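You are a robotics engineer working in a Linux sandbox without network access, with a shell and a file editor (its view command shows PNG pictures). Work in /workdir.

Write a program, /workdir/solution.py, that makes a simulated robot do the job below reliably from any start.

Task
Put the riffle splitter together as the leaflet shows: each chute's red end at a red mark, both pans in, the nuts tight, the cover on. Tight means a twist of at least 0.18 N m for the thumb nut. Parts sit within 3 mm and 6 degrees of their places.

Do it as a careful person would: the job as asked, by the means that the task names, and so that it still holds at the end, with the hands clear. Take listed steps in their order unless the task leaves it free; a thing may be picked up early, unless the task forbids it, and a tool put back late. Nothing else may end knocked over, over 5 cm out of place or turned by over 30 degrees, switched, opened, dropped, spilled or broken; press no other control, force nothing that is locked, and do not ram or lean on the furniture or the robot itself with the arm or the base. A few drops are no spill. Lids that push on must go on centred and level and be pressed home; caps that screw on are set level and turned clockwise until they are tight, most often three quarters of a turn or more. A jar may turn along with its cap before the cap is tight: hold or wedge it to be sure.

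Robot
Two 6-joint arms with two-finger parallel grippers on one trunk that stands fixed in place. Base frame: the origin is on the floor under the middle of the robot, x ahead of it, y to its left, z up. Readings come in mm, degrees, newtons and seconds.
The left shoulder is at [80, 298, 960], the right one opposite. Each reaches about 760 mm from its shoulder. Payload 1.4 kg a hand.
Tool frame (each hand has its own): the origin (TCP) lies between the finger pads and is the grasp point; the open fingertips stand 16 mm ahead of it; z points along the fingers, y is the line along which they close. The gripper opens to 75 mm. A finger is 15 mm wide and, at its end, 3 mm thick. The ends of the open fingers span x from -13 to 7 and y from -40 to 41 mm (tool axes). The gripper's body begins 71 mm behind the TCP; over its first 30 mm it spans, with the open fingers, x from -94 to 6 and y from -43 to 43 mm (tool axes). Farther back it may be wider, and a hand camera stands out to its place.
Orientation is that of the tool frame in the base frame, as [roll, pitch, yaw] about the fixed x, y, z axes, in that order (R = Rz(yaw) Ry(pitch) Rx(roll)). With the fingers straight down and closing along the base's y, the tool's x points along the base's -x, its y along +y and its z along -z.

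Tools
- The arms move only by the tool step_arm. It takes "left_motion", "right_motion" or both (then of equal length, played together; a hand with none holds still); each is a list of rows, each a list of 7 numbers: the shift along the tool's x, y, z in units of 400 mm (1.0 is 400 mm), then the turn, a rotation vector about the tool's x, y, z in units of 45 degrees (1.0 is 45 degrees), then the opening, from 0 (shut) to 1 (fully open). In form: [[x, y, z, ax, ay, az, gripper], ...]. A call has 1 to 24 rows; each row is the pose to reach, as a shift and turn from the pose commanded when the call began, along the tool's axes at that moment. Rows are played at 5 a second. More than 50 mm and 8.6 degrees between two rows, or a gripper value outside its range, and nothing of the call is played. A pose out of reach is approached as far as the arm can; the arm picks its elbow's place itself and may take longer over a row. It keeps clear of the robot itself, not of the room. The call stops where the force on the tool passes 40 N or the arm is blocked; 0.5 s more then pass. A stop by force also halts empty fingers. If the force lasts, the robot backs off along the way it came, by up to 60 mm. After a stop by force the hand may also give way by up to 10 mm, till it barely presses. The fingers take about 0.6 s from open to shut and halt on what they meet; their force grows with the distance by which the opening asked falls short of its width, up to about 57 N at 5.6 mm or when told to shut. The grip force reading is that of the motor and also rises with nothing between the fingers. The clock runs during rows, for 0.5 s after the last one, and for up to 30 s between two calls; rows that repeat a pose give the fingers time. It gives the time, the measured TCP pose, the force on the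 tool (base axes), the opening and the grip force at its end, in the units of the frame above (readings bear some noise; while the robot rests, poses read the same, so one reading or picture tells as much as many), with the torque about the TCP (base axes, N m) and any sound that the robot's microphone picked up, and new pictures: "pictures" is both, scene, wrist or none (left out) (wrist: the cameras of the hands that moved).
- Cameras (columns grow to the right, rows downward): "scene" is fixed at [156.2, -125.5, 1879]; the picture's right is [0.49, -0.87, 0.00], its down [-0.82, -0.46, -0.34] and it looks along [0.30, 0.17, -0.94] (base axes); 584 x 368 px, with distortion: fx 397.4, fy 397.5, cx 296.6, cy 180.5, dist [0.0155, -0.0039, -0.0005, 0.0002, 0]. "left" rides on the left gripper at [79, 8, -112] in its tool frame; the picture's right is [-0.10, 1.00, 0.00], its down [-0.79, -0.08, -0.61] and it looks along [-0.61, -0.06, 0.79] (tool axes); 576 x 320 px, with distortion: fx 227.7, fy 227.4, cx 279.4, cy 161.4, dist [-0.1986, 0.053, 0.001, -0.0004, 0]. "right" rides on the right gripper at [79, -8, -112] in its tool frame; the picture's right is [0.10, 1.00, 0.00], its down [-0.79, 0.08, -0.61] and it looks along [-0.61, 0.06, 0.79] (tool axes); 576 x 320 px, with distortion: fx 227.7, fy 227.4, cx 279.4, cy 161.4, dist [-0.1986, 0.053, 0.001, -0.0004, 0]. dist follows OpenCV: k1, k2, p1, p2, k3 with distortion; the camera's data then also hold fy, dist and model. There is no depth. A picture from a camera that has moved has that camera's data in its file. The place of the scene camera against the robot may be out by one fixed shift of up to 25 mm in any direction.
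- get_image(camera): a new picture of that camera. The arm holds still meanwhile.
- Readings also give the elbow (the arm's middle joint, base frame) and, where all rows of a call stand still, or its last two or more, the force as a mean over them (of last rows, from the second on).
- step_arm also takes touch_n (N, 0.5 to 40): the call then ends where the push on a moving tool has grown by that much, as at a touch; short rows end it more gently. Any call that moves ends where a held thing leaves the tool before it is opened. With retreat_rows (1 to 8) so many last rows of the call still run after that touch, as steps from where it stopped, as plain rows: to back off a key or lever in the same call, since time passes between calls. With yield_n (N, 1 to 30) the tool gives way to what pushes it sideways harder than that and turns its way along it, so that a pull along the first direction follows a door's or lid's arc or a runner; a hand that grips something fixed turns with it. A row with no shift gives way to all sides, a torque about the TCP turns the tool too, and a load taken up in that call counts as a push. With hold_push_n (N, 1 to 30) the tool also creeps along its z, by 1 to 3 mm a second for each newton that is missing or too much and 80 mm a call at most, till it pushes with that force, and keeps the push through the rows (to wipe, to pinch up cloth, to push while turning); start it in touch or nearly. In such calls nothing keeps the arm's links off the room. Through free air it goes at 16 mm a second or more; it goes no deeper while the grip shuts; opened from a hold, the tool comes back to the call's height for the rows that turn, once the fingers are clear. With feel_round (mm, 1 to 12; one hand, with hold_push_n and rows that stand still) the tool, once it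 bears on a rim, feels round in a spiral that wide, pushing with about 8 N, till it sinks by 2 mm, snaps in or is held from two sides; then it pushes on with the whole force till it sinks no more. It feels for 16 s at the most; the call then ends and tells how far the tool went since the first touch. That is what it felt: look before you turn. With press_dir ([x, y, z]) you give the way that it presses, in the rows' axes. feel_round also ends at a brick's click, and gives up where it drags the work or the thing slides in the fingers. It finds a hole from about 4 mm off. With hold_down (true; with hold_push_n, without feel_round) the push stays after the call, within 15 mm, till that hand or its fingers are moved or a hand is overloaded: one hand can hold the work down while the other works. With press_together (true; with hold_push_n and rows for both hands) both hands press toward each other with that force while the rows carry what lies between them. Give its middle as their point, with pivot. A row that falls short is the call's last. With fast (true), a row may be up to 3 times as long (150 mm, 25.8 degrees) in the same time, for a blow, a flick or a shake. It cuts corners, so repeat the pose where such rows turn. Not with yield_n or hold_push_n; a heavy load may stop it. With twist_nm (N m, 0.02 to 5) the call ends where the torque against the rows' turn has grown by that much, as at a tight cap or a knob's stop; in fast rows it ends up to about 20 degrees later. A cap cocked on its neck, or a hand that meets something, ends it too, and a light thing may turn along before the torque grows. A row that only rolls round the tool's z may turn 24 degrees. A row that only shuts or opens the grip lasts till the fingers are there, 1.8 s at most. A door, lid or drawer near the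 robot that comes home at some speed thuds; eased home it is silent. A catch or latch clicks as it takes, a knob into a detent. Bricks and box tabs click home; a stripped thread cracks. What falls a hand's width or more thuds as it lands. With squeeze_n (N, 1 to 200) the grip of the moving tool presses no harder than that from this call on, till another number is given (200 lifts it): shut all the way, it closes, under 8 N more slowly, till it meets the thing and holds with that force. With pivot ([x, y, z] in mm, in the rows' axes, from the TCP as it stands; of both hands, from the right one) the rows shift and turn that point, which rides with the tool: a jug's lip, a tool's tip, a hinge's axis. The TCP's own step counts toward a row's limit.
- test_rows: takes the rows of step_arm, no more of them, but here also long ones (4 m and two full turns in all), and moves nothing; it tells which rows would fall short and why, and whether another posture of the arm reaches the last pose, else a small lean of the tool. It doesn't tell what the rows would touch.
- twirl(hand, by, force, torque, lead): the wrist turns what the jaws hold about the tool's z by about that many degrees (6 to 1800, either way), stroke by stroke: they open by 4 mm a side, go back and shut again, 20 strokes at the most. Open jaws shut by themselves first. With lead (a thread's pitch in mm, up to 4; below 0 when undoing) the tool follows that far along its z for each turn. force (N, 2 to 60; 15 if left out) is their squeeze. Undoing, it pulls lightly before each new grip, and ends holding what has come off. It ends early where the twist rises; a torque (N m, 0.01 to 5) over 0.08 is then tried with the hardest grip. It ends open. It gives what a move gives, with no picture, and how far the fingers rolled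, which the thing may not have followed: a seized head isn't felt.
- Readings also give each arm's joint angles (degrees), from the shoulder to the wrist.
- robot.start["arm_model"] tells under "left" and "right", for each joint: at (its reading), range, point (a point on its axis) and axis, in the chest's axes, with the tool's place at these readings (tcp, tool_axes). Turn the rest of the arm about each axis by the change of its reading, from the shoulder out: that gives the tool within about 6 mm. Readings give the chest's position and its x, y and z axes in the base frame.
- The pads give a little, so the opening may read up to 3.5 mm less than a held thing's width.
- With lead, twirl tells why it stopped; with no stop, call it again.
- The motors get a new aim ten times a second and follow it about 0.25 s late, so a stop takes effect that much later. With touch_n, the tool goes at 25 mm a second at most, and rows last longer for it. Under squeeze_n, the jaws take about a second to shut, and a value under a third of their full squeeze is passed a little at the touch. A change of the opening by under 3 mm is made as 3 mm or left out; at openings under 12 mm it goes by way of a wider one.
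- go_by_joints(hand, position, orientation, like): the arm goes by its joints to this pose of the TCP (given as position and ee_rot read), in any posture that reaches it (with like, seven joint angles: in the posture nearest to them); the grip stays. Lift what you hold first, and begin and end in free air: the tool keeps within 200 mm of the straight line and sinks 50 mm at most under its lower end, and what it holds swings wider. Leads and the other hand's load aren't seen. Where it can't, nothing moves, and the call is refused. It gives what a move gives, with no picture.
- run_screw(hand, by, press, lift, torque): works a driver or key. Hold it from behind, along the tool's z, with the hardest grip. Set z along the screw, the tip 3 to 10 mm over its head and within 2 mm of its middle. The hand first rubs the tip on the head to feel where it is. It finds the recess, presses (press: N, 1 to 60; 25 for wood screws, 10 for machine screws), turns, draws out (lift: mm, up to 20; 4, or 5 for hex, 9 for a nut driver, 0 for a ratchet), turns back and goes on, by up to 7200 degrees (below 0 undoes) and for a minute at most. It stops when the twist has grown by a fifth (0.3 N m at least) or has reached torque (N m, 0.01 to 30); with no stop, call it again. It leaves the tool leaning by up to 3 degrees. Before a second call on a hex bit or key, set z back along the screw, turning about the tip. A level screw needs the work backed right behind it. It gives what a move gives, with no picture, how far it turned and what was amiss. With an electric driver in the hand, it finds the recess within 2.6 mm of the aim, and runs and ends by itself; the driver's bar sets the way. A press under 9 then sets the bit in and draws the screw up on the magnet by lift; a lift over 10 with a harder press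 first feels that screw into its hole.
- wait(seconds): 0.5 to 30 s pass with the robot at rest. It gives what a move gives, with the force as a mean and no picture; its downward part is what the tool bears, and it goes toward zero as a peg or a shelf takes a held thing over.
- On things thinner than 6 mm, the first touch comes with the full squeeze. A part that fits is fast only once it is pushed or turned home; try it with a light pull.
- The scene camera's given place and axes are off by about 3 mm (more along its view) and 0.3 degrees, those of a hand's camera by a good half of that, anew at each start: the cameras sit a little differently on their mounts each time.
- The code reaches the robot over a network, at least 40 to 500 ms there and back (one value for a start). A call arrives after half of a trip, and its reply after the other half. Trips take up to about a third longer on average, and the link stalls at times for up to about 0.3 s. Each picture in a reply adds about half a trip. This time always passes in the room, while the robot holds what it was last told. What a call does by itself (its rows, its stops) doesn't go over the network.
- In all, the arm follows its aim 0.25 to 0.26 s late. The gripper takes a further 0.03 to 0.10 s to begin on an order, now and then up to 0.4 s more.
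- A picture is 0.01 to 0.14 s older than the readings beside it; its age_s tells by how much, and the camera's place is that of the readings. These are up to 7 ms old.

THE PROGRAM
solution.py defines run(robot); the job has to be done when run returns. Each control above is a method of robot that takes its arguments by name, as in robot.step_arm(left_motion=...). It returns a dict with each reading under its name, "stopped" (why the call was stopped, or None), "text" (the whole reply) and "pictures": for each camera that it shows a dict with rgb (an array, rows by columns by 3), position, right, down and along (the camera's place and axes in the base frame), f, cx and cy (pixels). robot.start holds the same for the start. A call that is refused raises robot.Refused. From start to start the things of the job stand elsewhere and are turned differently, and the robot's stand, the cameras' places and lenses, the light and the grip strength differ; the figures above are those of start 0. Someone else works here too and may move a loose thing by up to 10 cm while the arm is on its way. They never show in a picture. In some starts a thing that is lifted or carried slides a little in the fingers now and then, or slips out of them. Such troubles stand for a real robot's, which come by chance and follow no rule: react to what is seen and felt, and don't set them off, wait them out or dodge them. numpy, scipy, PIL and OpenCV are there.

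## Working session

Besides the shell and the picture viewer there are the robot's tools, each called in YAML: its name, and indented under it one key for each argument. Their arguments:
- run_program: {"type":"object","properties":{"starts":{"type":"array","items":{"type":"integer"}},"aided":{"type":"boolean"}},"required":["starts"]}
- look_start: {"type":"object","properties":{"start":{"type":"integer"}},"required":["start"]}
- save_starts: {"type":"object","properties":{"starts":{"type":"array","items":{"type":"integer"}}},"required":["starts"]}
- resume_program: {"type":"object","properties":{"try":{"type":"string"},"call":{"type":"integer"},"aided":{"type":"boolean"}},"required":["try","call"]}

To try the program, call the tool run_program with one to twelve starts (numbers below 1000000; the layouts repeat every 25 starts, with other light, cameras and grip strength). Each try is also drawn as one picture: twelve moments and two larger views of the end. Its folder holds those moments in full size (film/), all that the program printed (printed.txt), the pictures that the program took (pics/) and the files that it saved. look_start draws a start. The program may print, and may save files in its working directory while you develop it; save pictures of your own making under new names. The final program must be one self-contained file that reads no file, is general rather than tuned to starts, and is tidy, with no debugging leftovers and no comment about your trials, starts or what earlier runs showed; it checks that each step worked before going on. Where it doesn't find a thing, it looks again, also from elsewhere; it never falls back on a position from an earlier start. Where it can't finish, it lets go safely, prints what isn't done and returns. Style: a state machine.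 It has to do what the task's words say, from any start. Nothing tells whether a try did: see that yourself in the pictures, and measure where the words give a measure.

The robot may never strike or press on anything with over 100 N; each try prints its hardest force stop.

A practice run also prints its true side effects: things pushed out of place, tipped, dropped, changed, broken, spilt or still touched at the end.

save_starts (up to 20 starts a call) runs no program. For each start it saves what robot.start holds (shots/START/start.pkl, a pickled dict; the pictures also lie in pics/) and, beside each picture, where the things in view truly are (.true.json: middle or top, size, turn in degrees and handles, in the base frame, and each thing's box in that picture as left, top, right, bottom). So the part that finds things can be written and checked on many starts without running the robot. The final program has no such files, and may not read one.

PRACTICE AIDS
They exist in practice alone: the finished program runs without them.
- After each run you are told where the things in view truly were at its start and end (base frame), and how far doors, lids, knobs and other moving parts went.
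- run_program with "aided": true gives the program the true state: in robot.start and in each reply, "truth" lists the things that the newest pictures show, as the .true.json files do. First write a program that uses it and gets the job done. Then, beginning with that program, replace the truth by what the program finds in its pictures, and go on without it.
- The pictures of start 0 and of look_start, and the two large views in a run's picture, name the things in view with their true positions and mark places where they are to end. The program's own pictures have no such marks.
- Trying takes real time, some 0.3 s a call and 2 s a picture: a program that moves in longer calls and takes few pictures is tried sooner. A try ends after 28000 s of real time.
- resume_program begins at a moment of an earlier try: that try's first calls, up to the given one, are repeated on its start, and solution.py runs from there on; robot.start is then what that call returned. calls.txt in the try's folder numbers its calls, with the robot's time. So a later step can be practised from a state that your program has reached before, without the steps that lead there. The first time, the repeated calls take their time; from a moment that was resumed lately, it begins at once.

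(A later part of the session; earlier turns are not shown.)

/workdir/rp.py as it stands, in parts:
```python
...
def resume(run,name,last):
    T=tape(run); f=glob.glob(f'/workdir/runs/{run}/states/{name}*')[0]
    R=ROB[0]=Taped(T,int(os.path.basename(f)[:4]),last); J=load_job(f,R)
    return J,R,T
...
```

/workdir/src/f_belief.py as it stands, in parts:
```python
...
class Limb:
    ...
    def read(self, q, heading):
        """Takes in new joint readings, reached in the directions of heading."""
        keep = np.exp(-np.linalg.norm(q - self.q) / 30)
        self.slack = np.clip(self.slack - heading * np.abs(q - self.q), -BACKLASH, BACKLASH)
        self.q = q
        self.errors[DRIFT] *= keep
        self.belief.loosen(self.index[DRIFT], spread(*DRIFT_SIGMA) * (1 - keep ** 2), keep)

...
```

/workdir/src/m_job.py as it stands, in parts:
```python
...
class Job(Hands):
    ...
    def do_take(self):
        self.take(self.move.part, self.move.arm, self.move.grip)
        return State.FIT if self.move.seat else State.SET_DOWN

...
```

View /workdir/tmp/a.png

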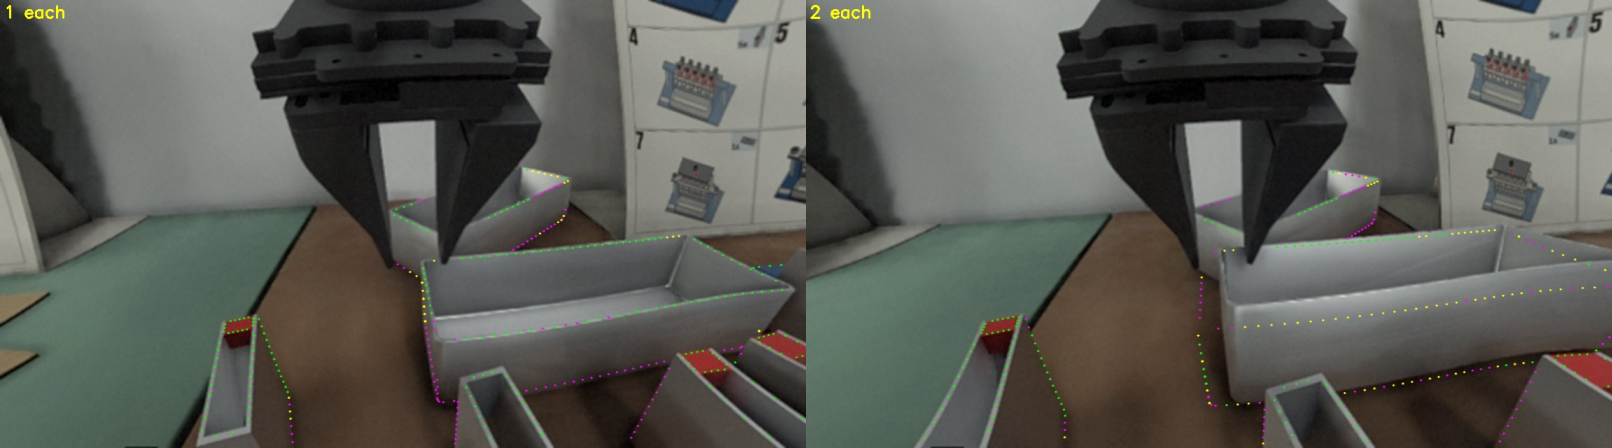

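```bash
cd /workdir && cat > t33.py <<'E'
exec(open('/workdir/rp.py').read())
J,R,T=resume('018_start6','0017_TAKE',23)
f0=Arm.follow
def follow(self,path,free=True,**o):
    q0=self.q.copy(); f0(self,path,free,**o); print(R.n,'from',q0,'want',path[-1]-q0,'got',self.q-q0,'lag',self.command-self.q,'head',self.heading)
Arm.follow=follow
try: J.do_take()
except End: pass
for n in range(18,24): print(n,T[n]['left_moment'],T[n]['left_contact_force'],T[n]['pictures'] and T[n]['pictures']['left']['age_s'])
E
python t33.py | cut -c1-260
```

```text
[18 0s 1r] pic 1 confirm fr:4/1.00 ch:32/0.66 ch:25/0.64 ch:58/0.88 pa:58/0.40 pa:137/0.54 ch:13/0.92
[20 0s 1r] pic 2 take ch:20/0.55 ch:17/0.76 ch:57/0.91 pa:54/0.28 pa:140/0.11
18 from [-3.43 35.83 74.42 67.66 90.25 12.26] want [  1.28   6.82  12.63 -49.69  -0.84 -11.39] got [  1.16   7.27  12.91 -49.2   -0.92 -11.38] lag [ 0.3   0.76  0.52 -1.17 -0.51 -0.5 ] head [ 1.  1.  1. -1. -1. -1.]
19 from [-2.27 43.1  87.33 18.46 89.33  0.88] want [ 0.44  1.38  0.   -2.03  0.    0.  ] got [ 0.5   0.85  0.31 -2.25  0.02 -0.01] lag [ 0.23  1.42  0.21 -0.81 -0.53 -0.5 ] head [ 1.  1.  1. -1. -1. -1.]
20 from [-1.77 43.95 87.63 16.2  89.35  0.87] want [ 0.    2.57  1.12 -3.4   0.12  0.  ] got [-0.01  1.51  0.03 -3.73  0.17 -0.11] lag [ 0.24  2.42  1.34 -0.53  0.59 -0.38] head [ 1.  1.  1. -1.  1. -1.]
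21 from [-1.78 45.46 87.66 12.47 89.52  0.76] want [0.   1.11 1.35 0.   0.27 0.  ] got [ 0.05  1.93  2.04 -1.26  0.24 -0.02] lag [ 0.19  1.16  0.47  0.74  0.62 -0.37] head [ 1.  1.  1. -1.  1. -1.]
22 from [-1.72 47.38 89.71 11.2  89.76  0.74] want [ 0.   -1.14  0.21  0.    0.18  0.17] got [-0.01 -0.82  0.33  0.49  0.1   0.16] lag [ 0.2  -1.85  0.7   0.24  0.67  0.49] head [ 1. -1.  1. -1.  1.  1.]
23 from [-1.73 46.56 90.03 11.7  89.86  0.91] want [ 0.   -0.47  0.   -0.65  0.    0.13] got [-0.06 -0.48  0.2  -0.02 -0.03 -0.05] lag [ 0.26 -1.83  0.5  -0.68  0.7   0.65] head [ 1. -1.  1. -1.  1.  1.]
18 [0.0, 0.1, 0.08] [0.1, 0.3, 1.8] 0.028
19 [0.0, 0.05, 0.06] [-1.6, 0.1, 2.1] {}
20 [-0.07, 0.09, -0.02] [-0.6, -0.3, 5.5] 0.032
21 [-0.07, -0.04, -0.02] [-0.2, 0.4, 2.1] {}
22 [-0.01, -0.03, -0.08] [7.7, 0.5, -2.7] {}
23 [0.02, 0.04, -0.05] [5.8, 0.6, -2.3] {}
```

```bash
cd /workdir && grep -E "^\[(3[4-8][0-9]|39[0-5]) " runs/018_start0/log.txt | grep -v "==" | sed -E 's/^\[([0-9]+) [0-9]+s [0-9]+r\]/\1/; s/ +/ /g; s/\[ /[/g' | grep -vE "look_at_load" | cut -c1-120 | tail -48
```

```text
350 on stud [2. -0.5 -6.3 -0.6 -0.4 0.4]
351 held [0.3 -0.9 0.9 -2.9 -1.2 -0. ] 20 1.0
351 on stud [1.8 0.1 -6.2 -0.3 0.3 0.6]
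352 held [0.5 -1.2 0.8 -3.3 -1.4 -0. ] 20 1.0
354 held [0.6 -1.5 0.6 -3.5 -1.5 -0. ] 20 1.0
354 on stud [-1.1 -0.2 -5.9 0.1 1.5 0.8]
355 held [0.7 -1.6 0.4 -3.4 -1.3 -0. ] 20 1.0
355 on stud [-1.3 0.3 -5.8 0.1 1.5 1.7]
356 held [0.8 -1.9 0.3 -3.8 -1.4 -0. ] 21 0.95
359 held [0.9 -2.2 0.1 -4. -1.4 -0.1] 21 1.0
359 on stud [-0.6 0.2 -5.2 0.5 1. -1.3]
360 held [1. -2.3 -0.1 -4. -1.3 -0.1] 21 1.0
360 on stud [-1. 0.4 -4.9 0.3 1.3 1. ]
361 held [1. -2.5 -0.2 -4.2 -1.4 -0. ] 21 0.95
363 held [1.1 -2.7 -0.3 -4.5 -1.5 -0. ] 21 1.0
363 on stud [0.3 -0.4 -5.1 0.3 1.7 0.3]
364 held [1.2 -3. -0.4 -4.8 -1.5 -0.1] 21 1.0
364 on stud [-0. -0. -5.2 0.4 1.8 1.5]
365 held [1.3 -3. -0.6 -4.5 -1.4 -0. ] 21 1.0
367 held [1.4 -3.2 -0.7 -4.6 -1.5 -0. ] 21 1.0
367 on stud [0.1 -0.6 -4.6 -0. 1.5 -1.9]
368 held [1.5 -3.5 -0.8 -4.9 -1.6 -0. ] 21 1.0
368 on stud [-0.5 -0.2 -4.9 -0. 1.9 0.1]
369 held [1.5 -3.5 -0.8 -4.6 -1.4 0. ] 21 0.9
372 held [1.6 -3.7 -1. -4.7 -1.5 0. ] 21 1.0
372 on stud [-0. 1.7 -4.7 0.1 1.9 0.4]
373 held [1.7 -3.8 -1. -4.8 -1.5 0. ] 21 1.0
373 on stud [-0.4 1.9 -4.7 0.1 2. 2. ]
373 TROUBLE the nut does not go onto its stud
374 MOVE nut [518. 156. 166.] left to left nut cost 0.3 lean 15 along 0.0
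375 held [1.9 -4.1 -1.5 -4.4 -1.3 0. ] 21 0.86
376 held [2.1 -4.5 -1.6 -4.9 -1.6 -0. ] 21 1.0
378 held [2.2 -4.7 -1.7 -5.2 -1.7 -0.1] 21 1.0
378 on stud [-1.5 -0.1 -3.5 -0.8 -2.5 4.9]
379 KEY heard thud
380 pic 157 do_check fr:64/0.69 ch:14/0.71 nu:30/0.17 ch:16/0.88 ch:12/0.92 ch:8/0.62 pa:35/0.49 ch:11/0.45 pa:36/0.64 c
380 seat left nut [-0. 0. -1. -0.1 -0. 0. ] 30 0.17
380 TROUBLE the left nut is not in its seat
380 MOVE nut [518. 158. 122.] left to left nut cost 1.8 lean 20 along 0.0
381 pic 158 confirm fr:63/0.70 ch:17/0.71 nu:30/0.07 ch:15/0.47 ch:12/0.75 pa:42/0.62 ch:17/0.71 pa:30/0.60 ch:14/0.79 c
385 pic 159 take fr:67/0.76 ch:15/0.53 nu:36/0.31 ch:16/0.75 pa:38/0.58 pa:27/0.89 ch:16/0.75 ch:12/0.17 ho:24/0.42
386 take [1.3 0.2 0.2 -0.4 -0.2 0.2] width 4.9 36 0.31
387 TROUBLE the fingers missed the nut
388 MOVE nut [519. 158. 122.] left to left nut cost 2.6 lean 28 along 0.0
389 pic 160 confirm fr:45/0.67 ch:17/0.71 nu:32/0.28 nu:13/0.85 ch:12/0.83 pa:43/0.47 ch:10/0.70 pa:34/0.76 ch:14/0.79 c
391 pic 161 take fr:68/0.79 nu:34/0.09 nu:10/0.80 pa:42/0.71 pa:29/0.90 ho:29/0.41
394 take [-0.4 1.3 -1.5 0. 0. -0. ] width 4.9 34 0.09
395 TROUBLE the fingers missed the nut
```

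```bash
cd /workdir && wc -l src/*.py && cat src/a_geo.py src/b_shape.py src/c_parts.py
```

```text
   114 src/a_geo.py
   154 src/b_shape.py
   136 src/c_parts.py
    54 src/d_kin.py
    99 src/e_view.py
   268 src/f_belief.py
   172 src/f_find.py
    56 src/g_grips.py
   298 src/h_arm.py
   236 src/i_plan.py
   136 src/j_eyes.py
   250 src/k_hands.py
    81 src/l_nuts.py
   175 src/m_job.py
  2229 total
from collections import Counter, defaultdict, namedtuple
from contextlib import suppress
from enum import Enum
from itertools import islice, product, takewhile

import cv2
import numpy as np
from scipy.linalg import block_diag
from scipy.ndimage import gaussian_filter1d
from scipy.sparse.csgraph import dijkstra
from scipy.spatial.transform import Rotation

# ---------------------------------------------------------------- geometry
# Lengths are in mm, angles in degrees; a pose is a 4 x 4 matrix.

EX, EY, EZ = np.eye(3)


def unit(v):
    v = np.asarray(v, float)
    return v / np.maximum(np.linalg.norm(v, axis=-1, keepdims=True), 1e-9)


def shift(x=0.0, y=0.0, z=0.0):
    T = np.eye(4)
    T[:3, 3] = x, y, z
    return T


def turn(vector):
    T = np.eye(4)
    T[:3, :3] = cv2.Rodrigues(np.radians(np.asarray(vector, float)))[0]
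    return T


def rx(angle):
    return turn(EX * angle)


def ry(angle):
    return turn(EY * angle)


def rz(angle):
    return turn(EZ * angle)


def inv(T):
    U = np.eye(4)
    U[:3, :3] = T[:3, :3].T
    U[:3, 3] = -T[:3, :3].T @ T[:3, 3]
    return U


def apply(T, points):
    return np.asarray(points, float) @ T[:3, :3].T + T[:3, 3]


def rotvec(T):
    return Rotation.from_matrix(T[:3, :3]).as_rotvec(degrees=True)


def nudge(T, d):
    """T shifted by d[:3] and turned about its own origin by d[3:], both along the outer axes."""
    U = turn(d[3:]) @ T
    U[:3, 3] = T[:3, 3] + d[:3]
    return U


def gap(A, B):
    """The nudge that takes A to B."""
    return np.r_[B[:3, 3] - A[:3, 3], rotvec(B @ inv(A))]


def yaw_of(T):
    return float(np.degrees(np.arctan2(T[1, 0] - T[0, 1], T[0, 0] + T[1, 1])))


def tilt_of(T):
    return float(np.degrees(np.arccos(np.clip(T[2, 2], -1, 1))))


def wrap(angle, period=360.0):
    return (angle + period / 2) % period - period / 2


def flat(x, y, z, yaw):
    return shift(x, y, z) @ rz(yaw)


def skew(v):
    return np.array([[0, -v[2], v[1]], [v[2], 0, -v[0]], [-v[1], v[0], 0.0]])


def lever(source, target):
    """Matrix that re-expresses a nudge about the point source as one about the point target."""
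    M = np.eye(6)
    M[:3, 3:] = -skew(np.asarray(target) - source) * np.radians(1)
    return M


def spread(*sigmas):
    return np.diag(np.square(np.array(sigmas, float)))


def about(T, cov):
    """Covariance along a part's own axes of a small motion that is given at the pose T on that part."""
    M = block_diag(T[:3, :3], T[:3, :3])
    M = lever(T[:3, 3], np.zeros(3)) @ M
    return M @ cov @ M.T


def corners_of(xs, ys, zs):
    return np.array([(x, y, z) for x in xs for y in ys for z in zs], float)

# ---------------------------------------------------------------- shapes

NOTHING, BLUE, STEEL, BLACK, BENCH, RED = range(6)      # materials
HUE, REDNESS, DARK, RIDGE = range(4)                    # what marks an edge in a picture
FACES = ((0, 3, 2, 1), (4, 5, 6, 7), (0, 1, 5, 4), (1, 2, 6, 5), (2, 3, 7, 6), (3, 0, 4, 7))
PLANES = 10
LOWER = 'lower'                                         # an outline without the top edges


class Shape:
    """Convex solids, and the edges and bright rims on them that a camera can follow."""

    def __init__(self, grain=9):
        self.grain = grain
        self.planes = np.zeros((0, PLANES, 4))
        self.materials = np.zeros(0, int)
        self.edges, self.rims, self.rods = [], [], []
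        self.skin = np.zeros((0, 3))

    def _solid(self, planes, material, skin):
        planes = planes + planes[:1] * (PLANES - len(planes))
        self.planes = np.concatenate([self.planes, [planes]])
        self.materials = np.append(self.materials, material)
        self.skin = np.vstack([self.skin, skin])
        self.low, self.high = self.skin.min(0), self.skin.max(0)
        self.middle = (self.low + self.high) / 2
        self.radius = np.linalg.norm(self.skin - self.middle, axis=1).max() + 1

    def block(self, corners, material, outline=True):
        """A solid with two four-cornered ends."""
        c = np.array(corners, float)
        planes, skin, sides = [], [], {}
        for face in FACES:
            p = c[list(face)]
            n = unit(np.cross(p[2] - p[0], p[3] - p[1]))
            n = n * np.sign(n @ (p.mean(0) - c.mean(0)))
            planes.append([*n, (p @ n).max()])
            u, v = np.meshgrid(*[np.linspace(0, 1, int(np.linalg.norm(p[k] - p[0]) / self.grain) + 2) for k in (1, 3)])
            u, v = u.reshape(-1, 1), v.reshape(-1, 1)
            skin.append((1 - v) * ((1 - u) * p[0] + u * p[1]) + v * ((1 - u) * p[3] + u * p[2]))
            for i, j in zip(face, face[1:] + face[:1]):
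                sides.setdefault((min(i, j), max(i, j)), []).append(n)
        self._solid(planes, material, np.unique(np.vstack(skin).round(1), axis=0))
        if outline:
            self.edges += [(c[i], c[j], n[0], n[1], material) for (i, j), n in sides.items()
                           if outline != LOWER or i < 4]

    def box(self, xs, ys, zs, material, outline=True):
        ring = ((0, 0), (1, 0), (1, 1), (0, 1))
        self.block([(xs[i], ys[j], z) for z in zs for i, j in ring], material, outline)

    def rod(self, a, b, radius, material, outline=True):
        a, b = np.array(a, float), np.array(b, float)
        w = unit(b - a)
        u = unit(np.cross(w, EX if abs(w[0]) < 0.9 else EY))
        ring = [np.cos(t) * u + np.sin(t) * np.cross(w, u) for t in np.arange(8) * np.pi / 4]
        planes = [[*n, n @ a + radius * 0.97] for n in ring] + [[*w, w @ b], [*-w, -w @ a]]
        stops = np.linspace(a, b, int(np.linalg.norm(b - a) / self.grain) + 2)
        self._solid(planes, material, np.vstack([stops + radius * n for n in ring]))
        if outline:
            self.rods.append((a, b, radius, material))

    def tub(self, bottom, top, zs, wall, outline):
        """Four walls that lean outward; bottom and top are the outer half sizes."""
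        ring = ((-1, -1), (1, -1), (1, 1), (-1, 1))
        for s, t in zip(ring, ring[1:] + ring[:1]):
            self.block([(k[0] * (size[0] - inset), k[1] * (size[1] - inset), z)
                        for size, z in zip((bottom, top), zs)
                        for k, inset in ((s, 0), (t, 0), (t, wall), (s, wall))], STEEL, outline)

    def rim(self, a, b):
        """The bright top of a thin wall."""
        self.rims.append((np.array(a, float), np.array(b, float), np.cross(np.subtract(b, a), EZ), EZ, RIDGE))

    def rims_round(self, x, y, z):
        for k in (1, -1):
            self.rim((k * x, 4 - y, z), (k * x, y - 4, z))
            self.rim((4 - x, k * y, z), (x - 4, k * y, z))

    def mark(self, a, b, out, face):
        """The border of a red patch on a face."""
        self.rims.append((np.array(a, float), np.array(b, float), out, face, REDNESS))

    def outline(self, eye, spacing):
        """Points of the outline seen from eye, each with its tangent, outward way, material and fixed kind."""
        rows = []

        def line(a, b, out, material, kind=-1):
            length = np.linalg.norm(b - a)
            count = max(1, round(length / spacing * (2 if kind == REDNESS and self.radius < 50 else 1)))
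            points = a + np.outer((np.arange(count) + 0.5) / count, b - a)
            rows.append(np.hstack([points, np.tile([*(b - a) / length, *out, material, kind], (count, 1))]))

        for a, b, n, m, material in self.edges:
            if (n @ (eye - a) > 0) != (m @ (eye - a) > 0):
                line(a, b, n + m, material)
        for a, b, out, face, kind in self.rims:
            if face @ unit(eye - a) > 0.15:
                line(a, b, unit(out), STEEL, kind)
        for a, b, radius, material in self.rods:
            w = unit(b - a)
            toward = eye - a - w * (w @ (eye - a))
            u = unit(toward)
            v = np.cross(w, u)
            graze = np.arccos(min(radius / np.linalg.norm(toward), 1))
            for t in (graze, -graze):
                n = np.cos(t) * u + np.sin(t) * v
                line(a + radius * n, b + radius * n, n, material)
            count = max(3, round(np.pi * radius / spacing * 1.5))
            for end, way in ((a, -w), (b, w)):
                arc = (-graze, graze) if way @ (eye - end) < 0 else (graze, 2 * np.pi - graze)
                for t in np.linspace(*arc, count + 2)[1:-1]:
                    n = np.cos(t) * u + np.sin(t) * v
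                    rows.append([[*(end + radius * n), *np.cross(w, n), *(n + way), material, -1]])
        rows = np.vstack(rows)
        return rows[:, :3], rows[:, 3:6], rows[:, 6:9], rows[:, 9].astype(int), rows[:, 10].astype(int)

    def cast(self, eye, rays):
        """Distance to the first solid along each ray, and its material."""
        normals = self.planes[..., :3].astype(np.float32)
        room = (self.planes[..., 3] - self.planes[..., :3] @ eye).astype(np.float32)
        rate = np.einsum('spk,rk->psr', normals, rays.astype(np.float32), optimize=True)
        t = room.T[..., None] / np.where(np.abs(rate) < 1e-7, np.float32(1e-7), rate)
        enter = np.where(rate < -1e-7, t, -np.inf).max(0)
        leave = np.where(rate < -1e-7, np.inf, t).min(0)
        enter[(enter > leave) | (enter < 0)] = np.inf
        distance = enter.min(0)
        return distance, np.where(np.isfinite(distance), self.materials[enter.argmin(0)], NOTHING)

    def distance(self, points):
        """How far each point is at least from the solids; negative inside."""
        over = np.einsum('spk,rk->psr', self.planes[..., :3], points, optimize=True)
        return (over - self.planes[..., 3].T[..., None]).max(0).min(0)


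def clearance(movers, obstacles, enough=30.0):
    """Least distance, up to enough, from placed shapes to the bench and to other placed shapes."""
    for a, A in movers:
        enough = min(enough, (a.skin @ A[2, :3]).min() + A[2, 3])
        middle = apply(A, a.middle)
        for b, B in obstacles:
            inside = (middle - B[:3, 3]) @ B[:3, :3]
            if np.linalg.norm(inside - inside.clip(b.low, b.high)) > a.radius + enough:
                continue
            local = inv(B) @ A
            for points, solid in ((apply(local, a.skin), b), (apply(inv(local), b.skin), a)):
                points = points[((points > solid.low - enough) & (points < solid.high + enough)).all(1)]
                if len(points):
                    enough = min(enough, solid.distance(points).min())
            if enough < -3:
                return enough
    return enough


# ---------------------------------------------------------------- the parts
# Each part has its origin in the middle of its underside, z up. The frame, the pans, the hopper and
# the cover are long in y; a chute is long in x, with its red end toward +x.

COUNTS = dict(hopper=1, cover=1, pan=2, chute=10, nut=2)
PLATE_TOP, RIM_TOP, SLOT_FLOOR, RAIL_TOP, SHELF_TOP, STUD_TOP = 7.4, 15.5, 62.0, 92.5, 113.3, 131.0
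SLOT_PITCH, BAY_X, STUD_Y = 18.03, 61.2, 128.3
LABEL = (-72, 112, PLATE_TOP)
CHUTE_END, PAN_END = 26.0, 87.0                   # half lengths
NUT_SEAT, NUT_LOOSE, COVER_SEAT = 117.4, 123.3, 151.3


def frame_shape():
    s = Shape()
    s.box((-100, 100), (-142, 142), (6.6, PLATE_TOP), BLUE)
    s.box((-30, 30), (-89.2, 89.2), (SLOT_FLOOR - 1, SLOT_FLOOR), STEEL)
    for k in (1, -1):
        s.box((-29.3, 29.3), (k * 89.2, k * 94.4), (PLATE_TOP, SHELF_TOP), BLUE)
        s.box((-15.9, 15.9), (k * 94.4, k * 142.3), (SHELF_TOP - 7, SHELF_TOP), BLUE)
        s.box((k * 93, k * 97), (-93, 93), (PLATE_TOP, RIM_TOP), BLUE)
        s.box((-93, 93), (k * 89, k * 93), (PLATE_TOP, RIM_TOP), BLUE, False)
        s.rod((0, k * STUD_Y, SHELF_TOP), (0, k * STUD_Y, STUD_TOP), 3.3, STEEL)
        s.rod((0, k * STUD_Y, 8), (0, k * STUD_Y, 107), 5, STEEL, False)
        inner, outer, low = k * 27, k * 29.1, 86.2
        s.box((inner, outer), (-89.2, 89.2), (low, RAIL_TOP), STEEL, False)
        for y in k * SLOT_PITCH * np.arange(4.5, -4, -2):
            for end in (1, -1):
                s.mark((inner, y + end * 5.8, RAIL_TOP), (outer, y + end * 5.8, RAIL_TOP), end * EY, EZ)
                s.mark((outer, y + end * 5.8, low), (outer, y + end * 5.8, RAIL_TOP), end * EY, k * EX)
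            s.mark((inner, y - 4, RAIL_TOP), (inner, y + 4, RAIL_TOP), -k * EX, EZ)
            s.mark((outer, y - 4, low), (outer, y + 4, low), -EZ, k * EX)
    for y in SLOT_PITCH * np.arange(-4, 5):
        s.box((-27, 27), (y - .8, y + .8), (SLOT_FLOOR, 92), STEEL, False)
        s.rim((-24, y, 92), (24, y, 92))
    return s


def chute_shape():
    s = Shape()
    s.box((-25.9, 25.9), (-7.3, 7.3), (0, 50), STEEL, LOWER)
    s.box((18.5, 26), (-5.75, 5.75), (42.5, 50.1), RED, False)
    for k in (1, -1):
        s.rim((-24, k * 6.45, 50), (16, k * 6.45, 50))
        s.mark((19, k * 5.75, 50), (25.5, k * 5.75, 50), k * EY, EZ)
    s.mark((18.5, -4.5, 50), (18.5, 4.5, 50), -EX, EZ)
    s.mark((25.8, -4.5, 50), (25.8, 4.5, 50), EX, EZ)
    s.rim((-25.1, -4.5, 50), (-25.1, 4.5, 50))
    return s


def pan_shape():
    s = Shape()
    s.tub((26.5, 85.8), (29.6, PAN_END), (0, 42), 1.2, LOWER)
    s.box((-26.5, 26.5), (-85.8, 85.8), (0, 1), STEEL, False)
    s.rims_round(29, 86.4, 42)
    return s


def hopper_shape():
    s = Shape()
    s.tub((26.3, 94), (46.1, 94.2), (0, 37.5), 2, LOWER)
    s.tub((46.1, 94.2), (46.1, 94.2), (37.5, 46), 2, False)
    for k in (1, -1):
        s.box((-15.5, 15.5), (k * 94, k * 142), (0, 3.8), STEEL)
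    s.rims_round(45.1, 93.2, 46)
    return s


def cover_shape():
    s = Shape()
    s.box((-47, 47), (-95, 95), (9, 9.5), STEEL)
    s.rod((0, 0, 20.4), (0, 0, 33), 12.4, BLACK)
    s.rod((0, 0, 9.5), (0, 0, 20.4), 6, BLACK, False)
    s.box((-42, 42), (-90, 90), (0, 9), STEEL, False)
    return s


def nut_shape():
    s = Shape()
    s.rod((0, 0, 6), (0, 0, 16), 13, BLACK)
    s.rod((0, 0, 0), (0, 0, 6), 7, BLACK, False)
    return s


def leaflet_shape():
    """The leaflet leans back; its origin is the middle of its foot."""
    s = Shape(60)
    s.block([(x, y, z) for z, near in ((0, 0), (280, 101)) for x, y in ((near, -210), (110, -210), (110, 210), (near, 210))],
            STEEL, False)
    return s


SHAPES = dict(frame=frame_shape(), chute=chute_shape(), pan=pan_shape(), hopper=hopper_shape(), cover=cover_shape(),
              nut=nut_shape(), leaflet=leaflet_shape())


def finger_corners(width, side):
    """Corners of a finger's hull in the tool frame."""
    steps = ((16, -3, 3), (-10, -27, 7.6), (-40, -55, 19.6), (-55, -94, 25), (-71, -94, 25))
    return np.array([(x, side * (width / 2 + y), z) for z, back, thick in steps for x in (6, back) for y in (0, thick)])


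def finger_shape(side):
    s = Shape(7)
    steps = ((16, -8, 3), (-12.5, -29, 7.3), (-40, -55, 18.7), (-58, -94, 20))
    rings = [[(6.5, 0, z), (back, 0, z), (back, side * thick, z), (6.5, side * thick, z)] for z, back, thick in steps]
    for lower, upper in zip(rings, rings[1:]):
        s.block(lower + upper, BLACK, False)
    return s


def palm_shape():
    """The gripper's body and the wrist, with some room to spare."""
    s = Shape(14)
    s.box((-97, 8), (-45, 45), (-104, -53), BLACK, False)
    s.rod((-44, 0, -104), (-44, 0, -205), 38, BLACK, False)
    return s


def camera_shape(sign):
    s = Shape(12)
    s.box((69, 105), (9 * sign - 18, 9 * sign + 18), (-140, -102), BLACK, False)
    s.rod((-10, 0, -122), (72, 0, -122), 11, BLACK, False)
    return s


FINGERS = {side: finger_shape(side) for side in (1, -1)}
CAMERAS = {sign: camera_shape(sign) for sign in (1, -1)}
PALM = palm_shape()


def hand_pieces(sign, tool, width):
    return ([(FINGERS[side], tool @ shift(y=side * width / 2)) for side in (1, -1)]
            + [(PALM, tool), (CAMERAS[sign], tool)])
```

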